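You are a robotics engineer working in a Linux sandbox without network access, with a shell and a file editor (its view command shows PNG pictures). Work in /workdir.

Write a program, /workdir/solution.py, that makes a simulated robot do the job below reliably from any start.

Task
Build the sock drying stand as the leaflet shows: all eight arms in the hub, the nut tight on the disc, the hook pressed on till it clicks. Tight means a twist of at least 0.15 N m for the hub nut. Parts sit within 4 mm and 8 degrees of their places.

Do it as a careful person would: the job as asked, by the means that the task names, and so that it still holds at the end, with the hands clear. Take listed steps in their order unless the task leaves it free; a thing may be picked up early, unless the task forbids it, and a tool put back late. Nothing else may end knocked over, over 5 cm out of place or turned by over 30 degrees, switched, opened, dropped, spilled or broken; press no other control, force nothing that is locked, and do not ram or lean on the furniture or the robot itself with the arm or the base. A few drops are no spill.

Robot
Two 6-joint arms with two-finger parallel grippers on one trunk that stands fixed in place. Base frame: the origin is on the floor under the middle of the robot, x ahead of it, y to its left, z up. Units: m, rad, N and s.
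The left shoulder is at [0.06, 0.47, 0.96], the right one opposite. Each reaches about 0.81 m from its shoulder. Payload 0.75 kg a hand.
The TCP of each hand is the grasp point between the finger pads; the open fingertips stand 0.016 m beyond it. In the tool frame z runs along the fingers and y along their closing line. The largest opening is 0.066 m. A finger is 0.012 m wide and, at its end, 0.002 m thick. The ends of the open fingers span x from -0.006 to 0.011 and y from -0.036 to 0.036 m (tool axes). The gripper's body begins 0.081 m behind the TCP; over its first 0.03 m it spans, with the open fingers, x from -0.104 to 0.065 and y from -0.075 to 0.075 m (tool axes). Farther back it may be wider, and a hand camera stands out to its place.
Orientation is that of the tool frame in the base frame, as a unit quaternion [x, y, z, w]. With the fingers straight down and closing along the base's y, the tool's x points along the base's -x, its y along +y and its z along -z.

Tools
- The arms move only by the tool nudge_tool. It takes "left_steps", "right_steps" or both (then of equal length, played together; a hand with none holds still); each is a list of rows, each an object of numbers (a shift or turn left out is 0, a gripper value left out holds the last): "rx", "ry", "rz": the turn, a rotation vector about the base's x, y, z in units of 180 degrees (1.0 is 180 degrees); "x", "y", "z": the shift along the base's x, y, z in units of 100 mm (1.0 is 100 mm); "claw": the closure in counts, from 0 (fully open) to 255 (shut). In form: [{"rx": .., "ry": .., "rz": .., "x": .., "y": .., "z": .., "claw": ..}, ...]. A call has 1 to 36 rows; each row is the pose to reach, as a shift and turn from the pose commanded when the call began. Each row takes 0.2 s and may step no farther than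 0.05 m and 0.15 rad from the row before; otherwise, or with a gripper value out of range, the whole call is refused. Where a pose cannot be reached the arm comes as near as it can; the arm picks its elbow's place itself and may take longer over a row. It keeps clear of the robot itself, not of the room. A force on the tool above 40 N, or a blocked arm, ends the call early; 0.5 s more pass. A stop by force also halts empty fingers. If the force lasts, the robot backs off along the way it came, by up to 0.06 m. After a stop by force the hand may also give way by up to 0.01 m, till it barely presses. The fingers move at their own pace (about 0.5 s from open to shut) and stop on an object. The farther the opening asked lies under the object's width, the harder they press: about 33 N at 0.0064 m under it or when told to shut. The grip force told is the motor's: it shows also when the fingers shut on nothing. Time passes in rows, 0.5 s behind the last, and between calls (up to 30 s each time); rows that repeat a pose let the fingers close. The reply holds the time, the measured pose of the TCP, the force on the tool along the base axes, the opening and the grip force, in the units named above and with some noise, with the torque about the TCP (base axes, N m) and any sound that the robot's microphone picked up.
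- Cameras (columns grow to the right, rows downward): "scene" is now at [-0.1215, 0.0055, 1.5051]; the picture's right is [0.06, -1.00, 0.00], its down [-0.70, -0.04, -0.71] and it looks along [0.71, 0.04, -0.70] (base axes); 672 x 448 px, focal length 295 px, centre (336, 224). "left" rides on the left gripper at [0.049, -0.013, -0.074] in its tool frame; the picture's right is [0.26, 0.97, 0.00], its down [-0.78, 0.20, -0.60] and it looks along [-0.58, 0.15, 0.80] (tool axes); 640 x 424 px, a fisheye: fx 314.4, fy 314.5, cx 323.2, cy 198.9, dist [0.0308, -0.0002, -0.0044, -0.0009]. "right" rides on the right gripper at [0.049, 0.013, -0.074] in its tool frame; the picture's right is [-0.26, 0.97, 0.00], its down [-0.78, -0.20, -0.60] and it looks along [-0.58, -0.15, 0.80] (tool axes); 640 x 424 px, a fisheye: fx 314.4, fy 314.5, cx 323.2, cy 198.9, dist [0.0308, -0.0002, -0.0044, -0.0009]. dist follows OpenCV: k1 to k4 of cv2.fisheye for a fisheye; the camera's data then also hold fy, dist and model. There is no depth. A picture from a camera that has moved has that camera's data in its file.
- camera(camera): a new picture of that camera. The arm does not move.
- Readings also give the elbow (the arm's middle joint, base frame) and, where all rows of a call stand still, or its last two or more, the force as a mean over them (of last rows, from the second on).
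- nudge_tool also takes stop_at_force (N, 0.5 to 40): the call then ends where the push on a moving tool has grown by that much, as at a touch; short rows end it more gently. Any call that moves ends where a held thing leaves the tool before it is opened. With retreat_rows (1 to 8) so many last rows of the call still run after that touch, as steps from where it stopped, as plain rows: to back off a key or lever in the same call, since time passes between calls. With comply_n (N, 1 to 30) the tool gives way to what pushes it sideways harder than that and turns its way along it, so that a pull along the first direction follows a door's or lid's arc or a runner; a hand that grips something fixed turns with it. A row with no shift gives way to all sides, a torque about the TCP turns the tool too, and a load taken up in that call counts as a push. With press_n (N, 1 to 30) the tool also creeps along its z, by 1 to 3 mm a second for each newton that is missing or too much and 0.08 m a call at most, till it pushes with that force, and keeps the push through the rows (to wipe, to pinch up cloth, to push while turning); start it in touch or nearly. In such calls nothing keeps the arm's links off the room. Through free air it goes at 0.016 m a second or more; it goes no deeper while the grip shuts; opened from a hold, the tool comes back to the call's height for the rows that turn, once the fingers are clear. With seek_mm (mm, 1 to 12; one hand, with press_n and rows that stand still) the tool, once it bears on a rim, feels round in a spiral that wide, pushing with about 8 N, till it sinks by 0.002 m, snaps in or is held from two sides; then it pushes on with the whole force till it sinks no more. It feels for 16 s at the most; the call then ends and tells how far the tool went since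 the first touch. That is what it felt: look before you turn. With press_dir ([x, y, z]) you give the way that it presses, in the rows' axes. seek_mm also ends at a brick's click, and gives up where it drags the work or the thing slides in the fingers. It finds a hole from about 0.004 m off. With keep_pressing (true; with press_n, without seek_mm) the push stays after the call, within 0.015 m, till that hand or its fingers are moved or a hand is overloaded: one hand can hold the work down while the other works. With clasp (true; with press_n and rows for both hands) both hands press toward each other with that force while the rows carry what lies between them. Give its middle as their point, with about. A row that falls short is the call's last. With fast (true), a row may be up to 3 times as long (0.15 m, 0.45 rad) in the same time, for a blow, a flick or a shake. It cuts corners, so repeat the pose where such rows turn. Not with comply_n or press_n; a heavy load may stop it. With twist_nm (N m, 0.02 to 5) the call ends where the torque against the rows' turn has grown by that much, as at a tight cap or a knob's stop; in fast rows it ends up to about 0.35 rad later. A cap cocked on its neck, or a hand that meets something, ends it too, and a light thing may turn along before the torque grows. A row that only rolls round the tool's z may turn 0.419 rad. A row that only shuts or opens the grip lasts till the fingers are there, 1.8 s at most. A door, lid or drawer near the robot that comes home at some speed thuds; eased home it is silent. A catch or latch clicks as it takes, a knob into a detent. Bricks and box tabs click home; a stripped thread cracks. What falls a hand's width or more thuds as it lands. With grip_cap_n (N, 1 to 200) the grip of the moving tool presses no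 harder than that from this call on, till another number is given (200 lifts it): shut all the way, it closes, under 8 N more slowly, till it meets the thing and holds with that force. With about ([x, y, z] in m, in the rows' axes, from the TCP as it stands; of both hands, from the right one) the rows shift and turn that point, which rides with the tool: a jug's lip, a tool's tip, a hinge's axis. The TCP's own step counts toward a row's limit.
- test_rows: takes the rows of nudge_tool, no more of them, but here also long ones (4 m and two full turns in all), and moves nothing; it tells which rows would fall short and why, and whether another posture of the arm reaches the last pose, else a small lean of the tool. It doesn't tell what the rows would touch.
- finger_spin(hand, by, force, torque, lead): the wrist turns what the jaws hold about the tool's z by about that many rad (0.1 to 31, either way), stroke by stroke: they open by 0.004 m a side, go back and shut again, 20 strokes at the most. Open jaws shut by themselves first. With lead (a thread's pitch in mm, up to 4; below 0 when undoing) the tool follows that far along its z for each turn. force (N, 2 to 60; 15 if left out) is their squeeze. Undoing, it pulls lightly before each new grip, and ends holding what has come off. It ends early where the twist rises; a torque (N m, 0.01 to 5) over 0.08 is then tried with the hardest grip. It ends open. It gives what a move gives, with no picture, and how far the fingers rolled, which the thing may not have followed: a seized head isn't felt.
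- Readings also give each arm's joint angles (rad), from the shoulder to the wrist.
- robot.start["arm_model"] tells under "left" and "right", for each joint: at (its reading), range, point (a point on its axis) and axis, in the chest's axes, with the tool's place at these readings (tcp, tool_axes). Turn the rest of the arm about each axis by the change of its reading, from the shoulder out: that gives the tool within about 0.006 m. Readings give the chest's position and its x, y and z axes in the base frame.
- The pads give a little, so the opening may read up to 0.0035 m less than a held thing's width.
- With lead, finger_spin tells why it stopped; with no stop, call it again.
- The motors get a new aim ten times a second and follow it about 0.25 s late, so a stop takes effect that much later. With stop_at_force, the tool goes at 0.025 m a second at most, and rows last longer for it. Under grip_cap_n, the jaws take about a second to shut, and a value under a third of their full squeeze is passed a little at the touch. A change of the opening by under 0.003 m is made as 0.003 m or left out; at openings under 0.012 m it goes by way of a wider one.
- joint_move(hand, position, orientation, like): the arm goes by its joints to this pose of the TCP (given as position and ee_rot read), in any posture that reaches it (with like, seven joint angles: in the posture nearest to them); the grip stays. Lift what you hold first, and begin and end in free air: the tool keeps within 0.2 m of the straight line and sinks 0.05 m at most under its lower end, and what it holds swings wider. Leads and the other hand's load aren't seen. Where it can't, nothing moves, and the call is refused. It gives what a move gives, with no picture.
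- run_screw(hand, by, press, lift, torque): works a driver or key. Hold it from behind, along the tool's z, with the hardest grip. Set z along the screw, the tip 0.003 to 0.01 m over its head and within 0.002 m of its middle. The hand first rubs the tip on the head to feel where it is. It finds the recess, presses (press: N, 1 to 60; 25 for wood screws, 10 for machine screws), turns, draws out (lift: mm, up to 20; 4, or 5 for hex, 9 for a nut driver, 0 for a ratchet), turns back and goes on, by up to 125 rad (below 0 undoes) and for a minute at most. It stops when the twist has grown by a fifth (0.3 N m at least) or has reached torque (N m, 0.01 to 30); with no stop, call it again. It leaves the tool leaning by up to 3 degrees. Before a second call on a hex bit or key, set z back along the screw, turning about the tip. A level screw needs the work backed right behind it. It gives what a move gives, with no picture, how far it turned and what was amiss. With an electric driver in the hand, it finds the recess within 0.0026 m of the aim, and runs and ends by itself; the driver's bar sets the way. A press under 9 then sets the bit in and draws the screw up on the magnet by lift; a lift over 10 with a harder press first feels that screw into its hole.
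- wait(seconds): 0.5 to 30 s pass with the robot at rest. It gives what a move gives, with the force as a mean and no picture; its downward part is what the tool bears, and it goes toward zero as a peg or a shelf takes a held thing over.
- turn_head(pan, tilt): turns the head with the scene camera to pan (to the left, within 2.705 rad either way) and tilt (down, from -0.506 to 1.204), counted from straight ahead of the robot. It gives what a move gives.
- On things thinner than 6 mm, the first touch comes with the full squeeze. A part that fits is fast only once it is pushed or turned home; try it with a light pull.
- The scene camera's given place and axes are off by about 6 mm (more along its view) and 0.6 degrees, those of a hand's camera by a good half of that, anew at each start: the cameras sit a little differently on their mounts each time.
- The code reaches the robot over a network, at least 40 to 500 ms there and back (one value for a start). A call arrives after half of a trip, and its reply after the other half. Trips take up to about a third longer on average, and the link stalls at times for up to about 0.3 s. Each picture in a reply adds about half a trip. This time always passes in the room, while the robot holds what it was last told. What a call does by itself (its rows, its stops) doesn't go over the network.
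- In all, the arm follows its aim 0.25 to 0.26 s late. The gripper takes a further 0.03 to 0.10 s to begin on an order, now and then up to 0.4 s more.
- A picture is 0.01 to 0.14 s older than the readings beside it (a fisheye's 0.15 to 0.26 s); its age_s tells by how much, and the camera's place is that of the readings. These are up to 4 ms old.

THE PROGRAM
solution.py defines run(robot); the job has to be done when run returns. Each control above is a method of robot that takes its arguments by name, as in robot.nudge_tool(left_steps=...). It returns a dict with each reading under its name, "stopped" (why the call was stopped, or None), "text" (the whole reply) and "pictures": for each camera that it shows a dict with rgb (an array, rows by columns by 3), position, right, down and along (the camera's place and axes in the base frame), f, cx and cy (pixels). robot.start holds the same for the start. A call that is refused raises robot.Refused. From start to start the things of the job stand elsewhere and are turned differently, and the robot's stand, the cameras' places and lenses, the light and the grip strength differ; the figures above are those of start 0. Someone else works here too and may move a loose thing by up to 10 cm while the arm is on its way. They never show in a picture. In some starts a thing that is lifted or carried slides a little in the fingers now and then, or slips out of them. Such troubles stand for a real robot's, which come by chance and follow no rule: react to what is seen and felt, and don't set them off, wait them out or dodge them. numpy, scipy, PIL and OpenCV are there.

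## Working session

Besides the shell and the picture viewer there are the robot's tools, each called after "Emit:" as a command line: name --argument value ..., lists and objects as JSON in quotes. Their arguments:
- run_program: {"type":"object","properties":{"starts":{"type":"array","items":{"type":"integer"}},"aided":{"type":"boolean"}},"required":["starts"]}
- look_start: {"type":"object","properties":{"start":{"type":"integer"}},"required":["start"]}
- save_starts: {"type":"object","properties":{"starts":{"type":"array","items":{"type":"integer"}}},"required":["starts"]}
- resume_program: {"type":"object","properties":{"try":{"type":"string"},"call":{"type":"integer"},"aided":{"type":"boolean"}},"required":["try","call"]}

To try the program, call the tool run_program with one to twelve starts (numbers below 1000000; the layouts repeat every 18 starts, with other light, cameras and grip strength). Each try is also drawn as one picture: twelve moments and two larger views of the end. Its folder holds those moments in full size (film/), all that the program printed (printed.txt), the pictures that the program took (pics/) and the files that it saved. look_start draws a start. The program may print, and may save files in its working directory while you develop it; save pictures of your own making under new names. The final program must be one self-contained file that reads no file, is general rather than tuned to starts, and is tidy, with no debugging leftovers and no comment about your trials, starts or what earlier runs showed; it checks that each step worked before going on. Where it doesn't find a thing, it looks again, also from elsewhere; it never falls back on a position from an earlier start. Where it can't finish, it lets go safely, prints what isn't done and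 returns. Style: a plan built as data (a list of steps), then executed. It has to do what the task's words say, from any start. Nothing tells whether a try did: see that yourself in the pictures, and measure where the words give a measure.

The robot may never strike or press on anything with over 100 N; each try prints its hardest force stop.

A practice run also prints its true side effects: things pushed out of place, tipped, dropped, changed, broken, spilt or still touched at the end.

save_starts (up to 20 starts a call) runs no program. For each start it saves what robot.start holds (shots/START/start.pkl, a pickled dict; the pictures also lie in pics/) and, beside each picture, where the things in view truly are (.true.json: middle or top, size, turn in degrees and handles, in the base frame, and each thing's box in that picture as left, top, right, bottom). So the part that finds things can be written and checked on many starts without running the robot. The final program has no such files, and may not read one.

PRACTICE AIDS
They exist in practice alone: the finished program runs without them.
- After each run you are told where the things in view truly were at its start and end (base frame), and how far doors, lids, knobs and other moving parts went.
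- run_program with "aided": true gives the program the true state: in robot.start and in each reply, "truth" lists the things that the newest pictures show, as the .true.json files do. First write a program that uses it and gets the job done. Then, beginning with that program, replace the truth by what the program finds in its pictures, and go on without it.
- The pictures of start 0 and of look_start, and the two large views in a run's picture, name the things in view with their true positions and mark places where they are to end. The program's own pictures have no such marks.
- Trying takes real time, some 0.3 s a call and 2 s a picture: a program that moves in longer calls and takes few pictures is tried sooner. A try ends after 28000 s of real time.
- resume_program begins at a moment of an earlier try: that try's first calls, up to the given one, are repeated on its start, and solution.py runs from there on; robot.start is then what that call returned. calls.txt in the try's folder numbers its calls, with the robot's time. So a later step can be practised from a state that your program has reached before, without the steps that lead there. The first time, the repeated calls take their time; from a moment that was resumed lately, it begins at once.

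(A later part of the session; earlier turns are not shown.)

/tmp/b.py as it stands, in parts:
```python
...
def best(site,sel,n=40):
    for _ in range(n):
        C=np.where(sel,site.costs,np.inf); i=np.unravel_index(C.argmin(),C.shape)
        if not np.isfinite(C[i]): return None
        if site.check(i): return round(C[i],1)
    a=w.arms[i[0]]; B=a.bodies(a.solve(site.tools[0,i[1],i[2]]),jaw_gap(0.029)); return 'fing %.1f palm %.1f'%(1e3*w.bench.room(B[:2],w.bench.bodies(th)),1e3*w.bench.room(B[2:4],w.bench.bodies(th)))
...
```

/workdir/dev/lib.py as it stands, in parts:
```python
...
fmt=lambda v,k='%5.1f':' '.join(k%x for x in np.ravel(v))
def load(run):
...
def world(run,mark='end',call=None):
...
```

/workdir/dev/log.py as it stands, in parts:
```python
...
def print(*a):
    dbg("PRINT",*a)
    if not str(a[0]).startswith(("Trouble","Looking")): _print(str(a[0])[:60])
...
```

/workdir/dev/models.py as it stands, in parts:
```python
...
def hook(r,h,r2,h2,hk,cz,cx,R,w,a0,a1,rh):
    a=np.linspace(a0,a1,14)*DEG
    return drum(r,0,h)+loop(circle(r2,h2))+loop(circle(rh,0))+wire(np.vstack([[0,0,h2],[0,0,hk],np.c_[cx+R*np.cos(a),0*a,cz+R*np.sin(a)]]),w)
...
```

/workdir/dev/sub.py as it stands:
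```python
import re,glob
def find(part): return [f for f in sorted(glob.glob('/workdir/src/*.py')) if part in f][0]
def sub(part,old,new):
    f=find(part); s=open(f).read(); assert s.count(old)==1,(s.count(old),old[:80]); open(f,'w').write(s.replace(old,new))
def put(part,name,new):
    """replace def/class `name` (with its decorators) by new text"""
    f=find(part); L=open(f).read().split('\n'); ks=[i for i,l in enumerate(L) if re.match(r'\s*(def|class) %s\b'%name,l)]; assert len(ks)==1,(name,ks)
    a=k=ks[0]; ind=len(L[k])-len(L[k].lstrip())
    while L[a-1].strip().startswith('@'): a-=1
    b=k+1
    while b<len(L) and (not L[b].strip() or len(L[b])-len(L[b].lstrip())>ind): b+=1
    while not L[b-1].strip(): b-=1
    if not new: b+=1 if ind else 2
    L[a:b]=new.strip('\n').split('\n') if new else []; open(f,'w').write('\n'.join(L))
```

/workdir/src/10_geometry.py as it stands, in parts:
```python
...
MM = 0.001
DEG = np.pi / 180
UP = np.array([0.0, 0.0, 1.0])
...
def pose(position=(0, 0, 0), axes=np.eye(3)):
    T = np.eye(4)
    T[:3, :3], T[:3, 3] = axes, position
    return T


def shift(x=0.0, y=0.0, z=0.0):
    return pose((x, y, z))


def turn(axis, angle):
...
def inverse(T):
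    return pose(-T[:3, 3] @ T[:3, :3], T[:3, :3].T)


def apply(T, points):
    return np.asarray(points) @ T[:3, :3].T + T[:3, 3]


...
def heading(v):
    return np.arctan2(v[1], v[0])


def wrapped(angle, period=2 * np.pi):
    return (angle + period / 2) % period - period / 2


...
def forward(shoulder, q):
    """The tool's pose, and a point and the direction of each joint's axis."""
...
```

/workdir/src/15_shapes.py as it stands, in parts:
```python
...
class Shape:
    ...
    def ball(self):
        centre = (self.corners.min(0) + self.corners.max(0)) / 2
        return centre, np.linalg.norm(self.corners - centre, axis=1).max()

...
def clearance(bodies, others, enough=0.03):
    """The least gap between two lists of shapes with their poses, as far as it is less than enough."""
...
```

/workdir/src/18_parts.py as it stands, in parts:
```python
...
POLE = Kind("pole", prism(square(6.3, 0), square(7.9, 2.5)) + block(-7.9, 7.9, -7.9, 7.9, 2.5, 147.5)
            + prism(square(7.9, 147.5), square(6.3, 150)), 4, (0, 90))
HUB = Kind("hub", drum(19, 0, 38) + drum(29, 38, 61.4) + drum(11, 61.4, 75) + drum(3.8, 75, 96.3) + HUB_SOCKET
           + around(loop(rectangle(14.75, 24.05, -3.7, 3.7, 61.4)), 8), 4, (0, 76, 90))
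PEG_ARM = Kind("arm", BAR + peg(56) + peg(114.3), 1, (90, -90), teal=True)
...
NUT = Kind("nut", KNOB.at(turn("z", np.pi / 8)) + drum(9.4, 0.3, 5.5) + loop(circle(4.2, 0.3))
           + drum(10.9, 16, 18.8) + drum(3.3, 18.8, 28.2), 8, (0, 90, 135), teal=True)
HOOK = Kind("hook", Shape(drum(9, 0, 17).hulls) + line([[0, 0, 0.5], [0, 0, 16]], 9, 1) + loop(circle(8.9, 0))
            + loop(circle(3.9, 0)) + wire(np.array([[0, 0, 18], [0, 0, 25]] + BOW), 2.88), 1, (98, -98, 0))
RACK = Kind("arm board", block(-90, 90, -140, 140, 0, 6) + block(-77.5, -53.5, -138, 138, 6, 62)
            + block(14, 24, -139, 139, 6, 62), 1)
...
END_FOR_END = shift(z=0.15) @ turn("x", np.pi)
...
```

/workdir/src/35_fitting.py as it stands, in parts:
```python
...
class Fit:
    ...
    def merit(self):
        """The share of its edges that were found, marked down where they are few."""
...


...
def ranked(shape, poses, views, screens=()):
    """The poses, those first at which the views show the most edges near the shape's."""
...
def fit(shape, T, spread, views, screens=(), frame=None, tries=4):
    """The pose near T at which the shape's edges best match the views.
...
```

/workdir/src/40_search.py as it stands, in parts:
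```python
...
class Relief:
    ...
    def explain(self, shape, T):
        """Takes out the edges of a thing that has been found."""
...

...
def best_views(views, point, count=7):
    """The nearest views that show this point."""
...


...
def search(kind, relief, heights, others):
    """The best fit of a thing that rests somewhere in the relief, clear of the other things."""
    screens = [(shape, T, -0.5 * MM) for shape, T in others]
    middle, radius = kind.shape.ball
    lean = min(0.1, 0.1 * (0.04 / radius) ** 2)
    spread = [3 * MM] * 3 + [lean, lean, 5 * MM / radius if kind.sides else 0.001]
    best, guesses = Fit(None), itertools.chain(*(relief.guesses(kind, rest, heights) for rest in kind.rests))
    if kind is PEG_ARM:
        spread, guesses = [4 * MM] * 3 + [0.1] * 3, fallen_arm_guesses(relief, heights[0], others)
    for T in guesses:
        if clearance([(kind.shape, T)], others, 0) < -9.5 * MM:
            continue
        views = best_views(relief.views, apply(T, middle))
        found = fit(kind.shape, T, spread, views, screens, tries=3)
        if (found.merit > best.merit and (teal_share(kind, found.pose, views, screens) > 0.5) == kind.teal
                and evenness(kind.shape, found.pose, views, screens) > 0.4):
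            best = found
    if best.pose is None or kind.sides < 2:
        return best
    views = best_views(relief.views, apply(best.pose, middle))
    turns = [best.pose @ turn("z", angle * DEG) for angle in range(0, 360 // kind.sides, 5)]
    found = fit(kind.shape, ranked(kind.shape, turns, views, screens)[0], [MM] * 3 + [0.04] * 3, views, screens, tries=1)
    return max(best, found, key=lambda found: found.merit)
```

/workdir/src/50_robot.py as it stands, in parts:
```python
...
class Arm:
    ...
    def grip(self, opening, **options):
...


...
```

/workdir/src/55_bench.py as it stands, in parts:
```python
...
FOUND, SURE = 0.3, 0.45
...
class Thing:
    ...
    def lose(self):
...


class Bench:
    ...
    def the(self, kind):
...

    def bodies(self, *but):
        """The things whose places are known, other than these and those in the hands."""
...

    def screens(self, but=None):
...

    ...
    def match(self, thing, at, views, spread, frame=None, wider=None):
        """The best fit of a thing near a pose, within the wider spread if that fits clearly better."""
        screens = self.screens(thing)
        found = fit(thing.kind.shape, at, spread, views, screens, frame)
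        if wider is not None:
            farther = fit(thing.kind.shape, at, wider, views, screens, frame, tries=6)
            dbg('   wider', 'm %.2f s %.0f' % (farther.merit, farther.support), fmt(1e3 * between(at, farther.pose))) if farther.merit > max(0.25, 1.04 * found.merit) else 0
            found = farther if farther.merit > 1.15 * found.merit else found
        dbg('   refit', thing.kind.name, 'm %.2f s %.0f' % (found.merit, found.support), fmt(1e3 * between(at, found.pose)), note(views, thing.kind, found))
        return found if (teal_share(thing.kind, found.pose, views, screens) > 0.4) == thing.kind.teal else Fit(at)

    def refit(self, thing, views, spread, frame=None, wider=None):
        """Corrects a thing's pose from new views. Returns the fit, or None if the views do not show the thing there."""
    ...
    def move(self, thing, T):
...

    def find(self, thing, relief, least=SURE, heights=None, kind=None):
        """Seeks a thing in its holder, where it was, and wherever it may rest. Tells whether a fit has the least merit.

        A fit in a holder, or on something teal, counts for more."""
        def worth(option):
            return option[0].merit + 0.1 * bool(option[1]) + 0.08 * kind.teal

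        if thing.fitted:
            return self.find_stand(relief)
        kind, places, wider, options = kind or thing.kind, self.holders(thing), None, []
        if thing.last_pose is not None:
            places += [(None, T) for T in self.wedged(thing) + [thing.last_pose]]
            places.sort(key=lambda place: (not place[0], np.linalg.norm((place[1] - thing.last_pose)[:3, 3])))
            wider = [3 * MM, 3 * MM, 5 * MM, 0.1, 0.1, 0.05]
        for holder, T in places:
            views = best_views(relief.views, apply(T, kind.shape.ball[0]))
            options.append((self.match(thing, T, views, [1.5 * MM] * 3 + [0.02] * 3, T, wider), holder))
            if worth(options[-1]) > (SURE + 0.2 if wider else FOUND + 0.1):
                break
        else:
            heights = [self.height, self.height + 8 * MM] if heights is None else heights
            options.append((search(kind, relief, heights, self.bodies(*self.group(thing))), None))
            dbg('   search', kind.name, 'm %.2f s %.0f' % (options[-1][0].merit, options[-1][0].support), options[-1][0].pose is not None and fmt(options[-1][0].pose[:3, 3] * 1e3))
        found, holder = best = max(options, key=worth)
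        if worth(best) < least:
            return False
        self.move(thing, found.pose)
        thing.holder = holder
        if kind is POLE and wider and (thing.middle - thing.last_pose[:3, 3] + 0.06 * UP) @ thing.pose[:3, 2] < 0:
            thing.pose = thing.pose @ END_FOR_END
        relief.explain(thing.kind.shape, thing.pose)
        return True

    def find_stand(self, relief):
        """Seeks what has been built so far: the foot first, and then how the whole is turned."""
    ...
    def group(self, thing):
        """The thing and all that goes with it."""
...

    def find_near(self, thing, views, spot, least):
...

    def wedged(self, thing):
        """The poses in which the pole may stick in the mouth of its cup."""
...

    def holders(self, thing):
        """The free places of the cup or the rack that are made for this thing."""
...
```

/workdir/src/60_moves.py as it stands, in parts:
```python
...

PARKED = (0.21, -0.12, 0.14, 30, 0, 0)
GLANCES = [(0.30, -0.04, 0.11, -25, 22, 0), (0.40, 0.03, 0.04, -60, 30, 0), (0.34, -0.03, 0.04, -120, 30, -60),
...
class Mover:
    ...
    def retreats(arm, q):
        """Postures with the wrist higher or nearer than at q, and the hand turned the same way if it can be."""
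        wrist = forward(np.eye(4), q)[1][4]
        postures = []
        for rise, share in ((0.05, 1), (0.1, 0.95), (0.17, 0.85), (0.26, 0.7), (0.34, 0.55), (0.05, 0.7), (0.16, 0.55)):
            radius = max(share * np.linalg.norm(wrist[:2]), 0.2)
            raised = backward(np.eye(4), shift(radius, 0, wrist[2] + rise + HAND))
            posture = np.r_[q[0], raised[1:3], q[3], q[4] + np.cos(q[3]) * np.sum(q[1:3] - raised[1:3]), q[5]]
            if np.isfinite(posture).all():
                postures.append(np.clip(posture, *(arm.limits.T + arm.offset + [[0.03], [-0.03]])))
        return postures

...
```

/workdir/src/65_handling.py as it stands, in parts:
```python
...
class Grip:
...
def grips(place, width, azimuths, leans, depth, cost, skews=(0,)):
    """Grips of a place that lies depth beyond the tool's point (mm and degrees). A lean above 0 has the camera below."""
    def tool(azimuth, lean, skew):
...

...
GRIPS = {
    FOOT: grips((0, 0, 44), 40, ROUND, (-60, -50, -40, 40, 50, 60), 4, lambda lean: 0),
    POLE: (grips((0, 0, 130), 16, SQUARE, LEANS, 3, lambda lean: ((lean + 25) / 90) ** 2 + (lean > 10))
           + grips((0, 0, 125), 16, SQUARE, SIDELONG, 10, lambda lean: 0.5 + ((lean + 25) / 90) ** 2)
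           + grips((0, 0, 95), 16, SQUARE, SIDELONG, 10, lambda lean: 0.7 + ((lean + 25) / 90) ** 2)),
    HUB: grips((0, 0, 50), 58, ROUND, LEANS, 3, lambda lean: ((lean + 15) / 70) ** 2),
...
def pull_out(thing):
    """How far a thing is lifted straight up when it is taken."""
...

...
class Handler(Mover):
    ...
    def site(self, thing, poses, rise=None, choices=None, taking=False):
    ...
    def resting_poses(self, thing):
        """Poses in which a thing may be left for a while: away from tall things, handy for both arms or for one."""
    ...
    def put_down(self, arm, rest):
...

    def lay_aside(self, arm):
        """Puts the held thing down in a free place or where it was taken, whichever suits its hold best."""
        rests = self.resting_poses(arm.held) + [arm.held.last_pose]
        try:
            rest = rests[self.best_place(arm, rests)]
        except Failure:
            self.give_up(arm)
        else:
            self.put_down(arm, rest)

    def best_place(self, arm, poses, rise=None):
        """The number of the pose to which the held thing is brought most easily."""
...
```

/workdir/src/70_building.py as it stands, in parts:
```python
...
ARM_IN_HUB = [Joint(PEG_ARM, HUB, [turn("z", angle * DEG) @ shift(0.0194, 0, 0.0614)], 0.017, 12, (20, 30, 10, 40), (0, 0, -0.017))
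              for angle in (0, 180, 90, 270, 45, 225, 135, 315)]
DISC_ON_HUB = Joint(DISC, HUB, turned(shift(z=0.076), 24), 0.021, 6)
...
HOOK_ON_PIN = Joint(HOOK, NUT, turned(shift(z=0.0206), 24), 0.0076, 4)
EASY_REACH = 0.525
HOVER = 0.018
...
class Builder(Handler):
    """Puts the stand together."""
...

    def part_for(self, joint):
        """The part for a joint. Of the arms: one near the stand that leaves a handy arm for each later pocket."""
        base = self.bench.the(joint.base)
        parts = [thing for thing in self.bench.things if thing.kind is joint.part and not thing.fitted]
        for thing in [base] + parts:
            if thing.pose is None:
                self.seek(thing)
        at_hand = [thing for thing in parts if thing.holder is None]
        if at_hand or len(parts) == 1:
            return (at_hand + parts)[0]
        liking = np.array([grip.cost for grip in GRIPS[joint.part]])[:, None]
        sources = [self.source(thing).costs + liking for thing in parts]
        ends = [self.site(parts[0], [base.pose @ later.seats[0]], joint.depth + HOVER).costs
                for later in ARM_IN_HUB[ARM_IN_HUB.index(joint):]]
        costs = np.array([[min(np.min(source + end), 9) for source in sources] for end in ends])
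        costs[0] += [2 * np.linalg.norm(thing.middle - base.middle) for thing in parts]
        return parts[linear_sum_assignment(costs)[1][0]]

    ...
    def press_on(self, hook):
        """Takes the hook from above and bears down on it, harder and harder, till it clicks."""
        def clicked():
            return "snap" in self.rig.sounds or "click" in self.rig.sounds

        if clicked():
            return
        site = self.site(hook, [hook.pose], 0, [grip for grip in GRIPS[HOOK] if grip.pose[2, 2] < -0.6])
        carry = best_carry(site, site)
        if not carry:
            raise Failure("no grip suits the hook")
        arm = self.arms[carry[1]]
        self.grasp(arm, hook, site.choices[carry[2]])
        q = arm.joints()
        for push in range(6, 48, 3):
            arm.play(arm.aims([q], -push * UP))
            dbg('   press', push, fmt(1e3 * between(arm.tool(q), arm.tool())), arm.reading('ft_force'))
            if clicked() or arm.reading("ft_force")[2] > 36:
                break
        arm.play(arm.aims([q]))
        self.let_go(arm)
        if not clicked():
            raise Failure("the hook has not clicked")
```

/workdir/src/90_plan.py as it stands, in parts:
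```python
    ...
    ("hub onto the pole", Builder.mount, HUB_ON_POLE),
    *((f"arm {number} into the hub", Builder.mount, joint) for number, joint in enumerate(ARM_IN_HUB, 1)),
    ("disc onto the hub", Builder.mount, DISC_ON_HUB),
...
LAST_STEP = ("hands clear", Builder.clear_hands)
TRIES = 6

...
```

View /tmp/m.png

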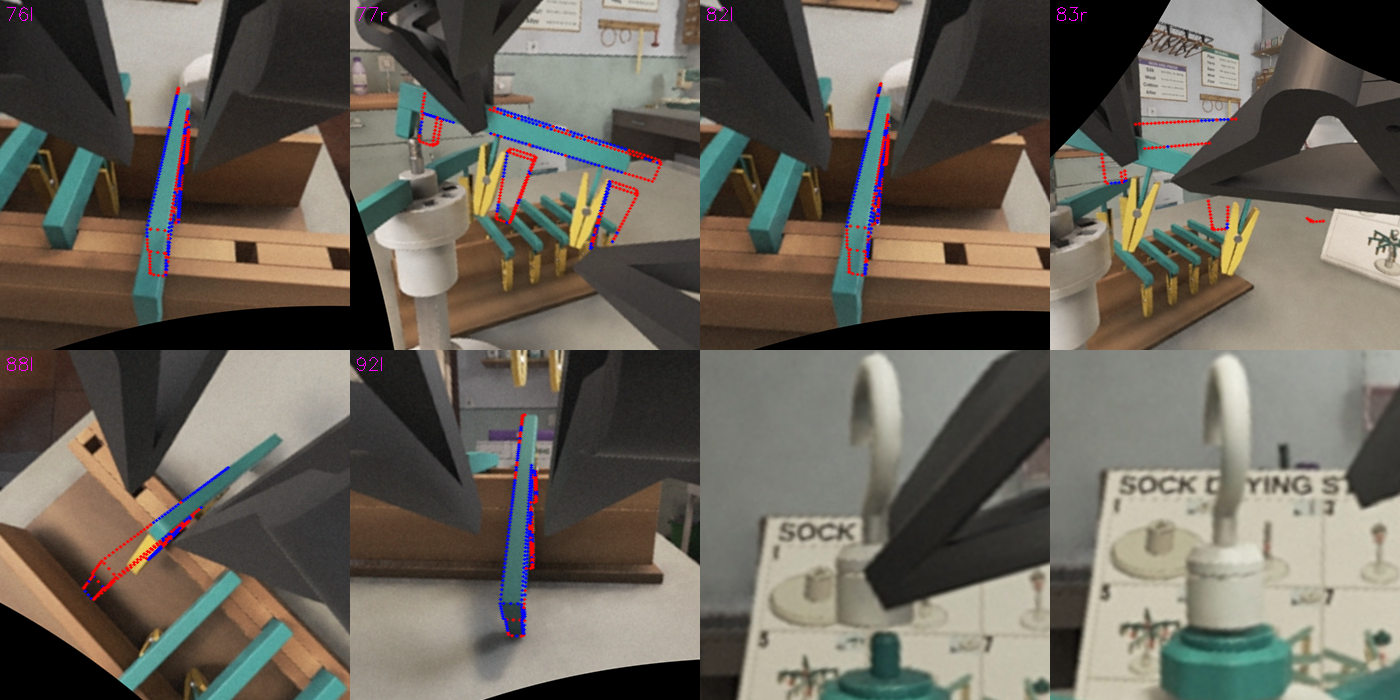

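```bash
cd /workdir && cat > /tmp/e.py <<'E'
exec(open('/workdir/dev/sub.py').read())
sub('40','''    if best.pose is None or kind.sides < 2:
        return best
    views = best_views(relief.views, apply(best.pose, middle))
    turns = [best.pose @ turn("z", angle * DEG) for angle in range(0, 360 // kind.sides, 5)]
    found = fit(kind.shape, ranked(kind.shape, turns, views, screens)[0], [MM] * 3 + [0.04] * 3, views, screens, tries=1)
    return max(best, found, key=lambda found: found.merit)
''','''    return best


def look_alike(kind, T, views, screens):
    """The best fit among the poses that look much like T: slid along the thing's length, or turned about its axis."""
    changes = [np.eye(4)]
    if kind in (PEG_ARM, POLE):
        changes += [pose(np.eye(3)[2 * (kind is POLE)] * slide * MM) for slide in range(-60, 61, 3)]
    if kind.sides > 1:
        changes += [turn("z", angle * DEG) for angle in range(-180 // kind.sides, 180 // kind.sides, 5)]
    likely = ranked(kind.shape, [T @ change for change in changes], views, screens)[:3]
    return max((fit(kind.shape, T, [1.5 * MM] * 3 + [0.04] * 3, views, screens, tries=1) for T in likely),
               key=lambda found: found.merit)
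''')
put('55','find','''
    def find(self, thing, relief, least=SURE, heights=None, kind=None):
        """Seeks a thing in its holder, where it was, and wherever it may rest. Tells whether a fit has the least merit."""
        def views_of(T):
            return best_views(relief.views, apply(T, kind.shape.ball[0]))

        if thing.fitted:
            return self.find_stand(relief)
        kind, lost, options = kind or thing.kind, thing.last_pose is not None, []
        snug, loose = [1.5 * MM] * 3 + [0.02] * 3, [3 * MM, 3 * MM, 5 * MM, 0.1, 0.1, 0.05]
        for holder, T in self.holders(thing):
            found = self.match(thing, T, views_of(T), snug)
            if found.merit > (0.55 if lost else FOUND):
                break
            options.append(found)
        else:
            if lost:
                options += [self.match(thing, T, views_of(T), snug, T, loose) for T in self.wedged(thing) + [thing.last_pose]]
            heights = [self.height, self.height + 8 * MM] if heights is None else heights
            options.append(search(kind, relief, heights, self.bodies(*self.group(thing))))
            holder, found = None, max(options, key=lambda option: option.merit)
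            if found.merit > 0.2 and (kind.sides > 1 or kind is PEG_ARM):
                found = max(found, look_alike(kind, found.pose, views_of(found.pose), self.screens(thing)),
                            key=lambda option: option.merit)
            dbg('   search', kind.name, 'm %.2f s %.0f' % (found.merit, found.support), found.pose is not None and fmt(found.pose[:3, 3] * 1e3), '%.2f' % options[-1].merit)
            if found.merit + 0.08 * (kind is NUT) < least:
                return False
        self.move(thing, found.pose)
        thing.holder = holder
        if kind is POLE and lost and (thing.middle - thing.last_pose[:3, 3] + 0.06 * UP) @ thing.pose[:3, 2] < 0:
            thing.pose = thing.pose @ END_FOR_END
        relief.explain(thing.kind.shape, thing.pose)
        return True
''')
sub('55','''            found = farther if farther.merit > 1.15 * found.merit else found
''','''            found = farther if farther.merit > 1.15 * found.merit else found
            if found.merit < FOUND + 0.05 and thing.kind is PEG_ARM:
                slid = look_alike(thing.kind, found.pose, views, screens)
                found = slid if slid.merit > 1.3 * found.merit else found
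''')
sub('60','''        """Postures with the wrist higher or nearer than at q, and the hand turned the same way if it can be."""
        wrist = forward(np.eye(4), q)[1][4]
        postures = []
        for rise, share in ((0.05, 1), (0.1, 0.95), (0.17, 0.85), (0.26, 0.7), (0.34, 0.55), (0.05, 0.7), (0.16, 0.55)):
''','''        """Postures with the wrist higher, nearer or more to a side than at q, and the hand turned much the same way."""
        wrist = forward(np.eye(4), q)[1][4]
        postures = []
        for rise, share, swing in RETREATS:
''')
sub('60','''posture = np.r_[q[0], raised''','''posture = np.r_[q[0] + swing, raised''')
sub('60','''PARKED = (''','''RETREATS = [(0.05, 1, 0), (0.1, 0.95, 0), (0.17, 0.85, 0), (0.26, 0.7, 0), (0.34, 0.55, 0), (0.05, 0.7, 0),
            (0.16, 0.55, 0), (0.005, 0.8, 0), (0.005, 1, 0.2), (0.005, 1, -0.2), (0.17, 0.85, 0.25), (0.17, 0.85, -0.25)]
PARKED = (''')
put('65','lay_aside','''
    def lay_aside(self, arm):
        """Puts the held thing down in a free place or where it was taken, whichever suits its hold best."""
        rests = self.resting_poses(arm.held) + [arm.held.last_pose]
        try:
            self.put_down(arm, rests[self.best_place(arm, rests)])
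        except Failure:
            arm.width = None
            raise
''')
sub('90','TRIES = 6','TRIES = 12')
sub('70','for angle in (0, 180, 90, 270, 45, 225, 135, 315)]','for angle in (135, 225, 45, 315, 180, 90, 270, 0)]')
sub('70','''        ends = [self.site(parts[0], [base.pose @ later.seats[0]], joint.depth + HOVER).costs
                for later in ARM_IN_HUB[ARM_IN_HUB.index(joint):]]
        costs = np.array([[min(np.min(source + end), 9) for source in sources] for end in ends])
''','''        lifted = [(PEG_ARM.shape, shift(z=pull_out(thing)) @ thing.pose) for thing in parts]
        mounted, costs = [(PEG_ARM.shape, base.pose @ each.seats[0]) for each in ARM_IN_HUB], []
        for k in range(ARM_IN_HUB.index(joint), len(ARM_IN_HUB)):
            end = self.site(parts[0], [mounted[k][1]], joint.depth + HOVER).costs
            costs.append(np.array([min(np.min(source + end), 9) + 3 * (clearance([body], mounted[:k]) < 0.025)
                                   for source, body in zip(sources, lifted)]))
''')
sub('70','''leaves a handy arm for each later pocket."""''','''leaves a handy arm for each later pocket.

        An arm of the rack is not handy once one of the hub hangs over it."""''')
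sub('70','''    def part_for(self, joint):''','''    def order_pockets(self):
        """Counts the hub's pockets so that the one toward the rack is filled last."""
        hub = self.bench.the(HUB)
        toward = heading(apply(inverse(hub.pose), self.bench.the(RACK).middle))
        hub.pose = hub.pose @ turn("z", toward - wrapped(toward, np.pi / 4))

    def part_for(self, joint):''')
sub('90','''    *((f"arm''','''    ("order the pockets", Builder.order_pockets),
    *((f"arm''')
sub('70','''        site = self.site(hook, [hook.pose], 0, [grip for grip in GRIPS[HOOK] if grip.pose[2, 2] < -0.6])
''','''        site = self.site(hook, [hook.pose], 0, PRESSING_GRIPS)
''')
sub('70','''"""Takes the hook from above and bears down on it, harder''','''"""Takes the hook from above, if it can with the fingertips on its sleeve, and bears down harder''')
sub('70',''' and harder, till it clicks."""''',''' till it clicks."""''')
sub('70','''EASY_REACH =''','''PRESSING_GRIPS = (grips((0, 0, 20), 6, (0, 180), range(-20, 21, 5), 15, lambda lean: (lean / 30) ** 2, (-3, 0, 3))
                  + [dataclasses.replace(grip, cost=grip.cost + 2) for grip in GRIPS[HOOK] if grip.pose[2, 2] < -0.6])
EASY_REACH =''')
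E
python3 /tmp/e.py; cat dev/layouts.py; cat > /tmp/a.py <<'E'
exec(open('/workdir/dev/lib.py').read())
for run,mark,kind,a,b in (('031_start31','fail259',PEG_ARM,69,72),('031_start31','fail275',PEG_ARM,73,76),('030_start14','fail107',POLE,36,39),('030_start4','fail93',POLE,34,37)):
    L,V,D=load(run); w=world(run,mark); arm=[a for a in w.arms if a.held][0]; th=arm.held; th.pose=arm.tool()@arm.hold; arm.held=None; th.lose(); t=time.time()
    M=[]
    def dbg(*a): M.append(a[0].strip()[0]+str(a[2])[3:6]) if 'wider' not in a[0] else 0
    ok=w.bench.find_near(th,V[a:b],apply(th.last_pose,th.kind.shape.ball[0]),SURE); print(run,ok,*M,ok and fmt(th.middle*1e3),ok and min((t['centre'] for t in V[a].truth),key=lambda c:np.linalg.norm(c-th.middle)),'%.1fs'%(time.time()-t))
E
python3 /tmp/a.py
```

```text
exec(open('/workdir/dev/lib.py').read())
NAMES={'sock stand foot':FOOT,'square pole':POLE,'sock stand hub':HUB,'peg arm':PEG_ARM,'locking disc':DISC,'hub nut':NUT,'sock stand hook':HOOK,'arm board':RACK,'hub board':BOARD,'sock stand leaflet':LEAFLET}
def true_things(n):
    out=[]
    for f in sorted(glob.glob(f'/workdir/shots/{n}/pics/*.true.json'))[::-1]:
        for t in json.load(open(f))['things']:
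            if not any(t['name']==o['name'] and t['centre']==o['centre'] for o in out): out.append(t)
    return out
def layout(n,cls=None):
    class R: start=pickle.load(open(f'/workdir/shots/{n}/start.pkl','rb')); Refused=KeyError
    w=(cls or Builder)(R); b=w.bench; T=true_things(n)
    for t in T:
        k=NAMES.get(t['name'])
        if not k: continue
        th=next(x for x in b.things if x.kind is k and x.pose is None); R_=turn('z',t['yaw']*DEG)
        if k in (RACK,BOARD,LEAFLET): th.pose=tp(t)
        else: th.pose=pose(t['centre'])@R_@turn('x',t['tilt']*DEG if t['tilt']>30 else 0)@pose(-k.shape.ball[0])
    b.height=b.the(FOOT).pose[2,3]
    if b.the(BOARD).pose is None and b.the(POLE).pose is not None: b.the(BOARD).pose=b.the(POLE).pose@inverse(CUP)
    if b.the(RACK).pose is None: b.the(RACK).pose=[x for x in b.things if x.kind is PEG_ARM][0].pose@inverse(RACK_SLOTS[0])
    f=f'/tmp/rim{n}.npy'
    if not os.path.exists(f):
        v=View('scene',R.start['pictures']['scene'])
        for a in w.arms: v.screens+=[(s,U,0.004) for s,U in a.bodies()]
        try: np.save(f,Relief([v]).table_top(b.height,b.the(FOOT).middle))
        except Exception as e: print(n,e); np.save(f,np.array([[.3,-.7],[.3,.6],[.9,.6],[.9,-.7]]))
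    rim=np.load(f); b.rim=ConvexHull(rim).equations; b.rimpts=rim
    return w
def topdown(w,extra=(),s=330):
    im=np.full((int(0.95*s),int(1.3*s),3),255,np.uint8); P=lambda p:np.c_[(0.65-np.array(p)[...,1].ravel())*s,(0.95-np.array(p)[...,0].ravel())*s].astype(np.int32)
    cv2.polylines(im,[P(w.bench.rimpts)],True,(0,0,0))
    for sh,T in w.bench.bodies(): cv2.polylines(im,[cv2.convexHull(P(apply(T,sh.corners)))],True,(0,0,255))
    for sh,T in extra: cv2.polylines(im,[cv2.convexHull(P(apply(T,sh.corners)))],True,(255,0,0))
    for a in w.arms: cv2.circle(im,tuple(P(a.shoulder[:3,3])[0].tolist()),int(0.55*s),(0,180,0))
    return im
031_start31 True r.03 r.03 r.29 r.25 s.63 399.8 208.6 793.1 [0.399, 0.211, 0.793] 4.1s
031_start31 True r.06 r.03 r.44 r.12 s.66 397.6 222.0 785.8 [0.397, 0.224, 0.786] 2.9s
030_start14 True r.05 r.11 r.46 r.12 r.09 r.09 s.46 542.2 -397.3 843.5 [0.541, -0.399, 0.843] 3.3s
030_start4 True r.06 r.09 r.12 r.15 r.13 r.13 s.54 506.6 -394.3 750.9 [0.506, -0.395, 0.75] 2.4s
```

```bash
cd /workdir && cat build.sh && wc -l src/* && ls dev && ls | head -50
```

```text
#!/bin/sh
cd /workdir
if [ -n "$1" ]; then cat src/*.py dev/log.py "$@" > solution.py; else cat src/*.py | grep -v '^ *dbg(' > solution.py; fi
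python3 -m py_compile solution.py
   132 src/10_geometry.py
   153 src/15_shapes.py
    72 src/18_parts.py
    59 src/20_pictures.py
    90 src/30_calibration.py
   154 src/35_fitting.py
   225 src/40_search.py
   284 src/50_robot.py
   180 src/55_bench.py
   199 src/60_moves.py
   292 src/65_handling.py
   358 src/70_building.py
    40 src/90_plan.py
  2238 total
after.sh
base0.py
calib.py
calls.py
cam0.py
drop.py
e1.py
e10.py
e11.py
e2.py
e3.py
e4.py
e5.py
e6.py
e7.py
e8.py
e9.py
fitkin.py
fits.py
foot.py
go.py
kin0.py
lag.py
layouts.py
lib.py
log.py
models.py
resume.py
sfm.py
state.py
sub.py
sum.py
surveys.py
yaws.py
__pycache__
build.sh
d.sh
dev
pics
runs
shots
solution.py
src
start0
```

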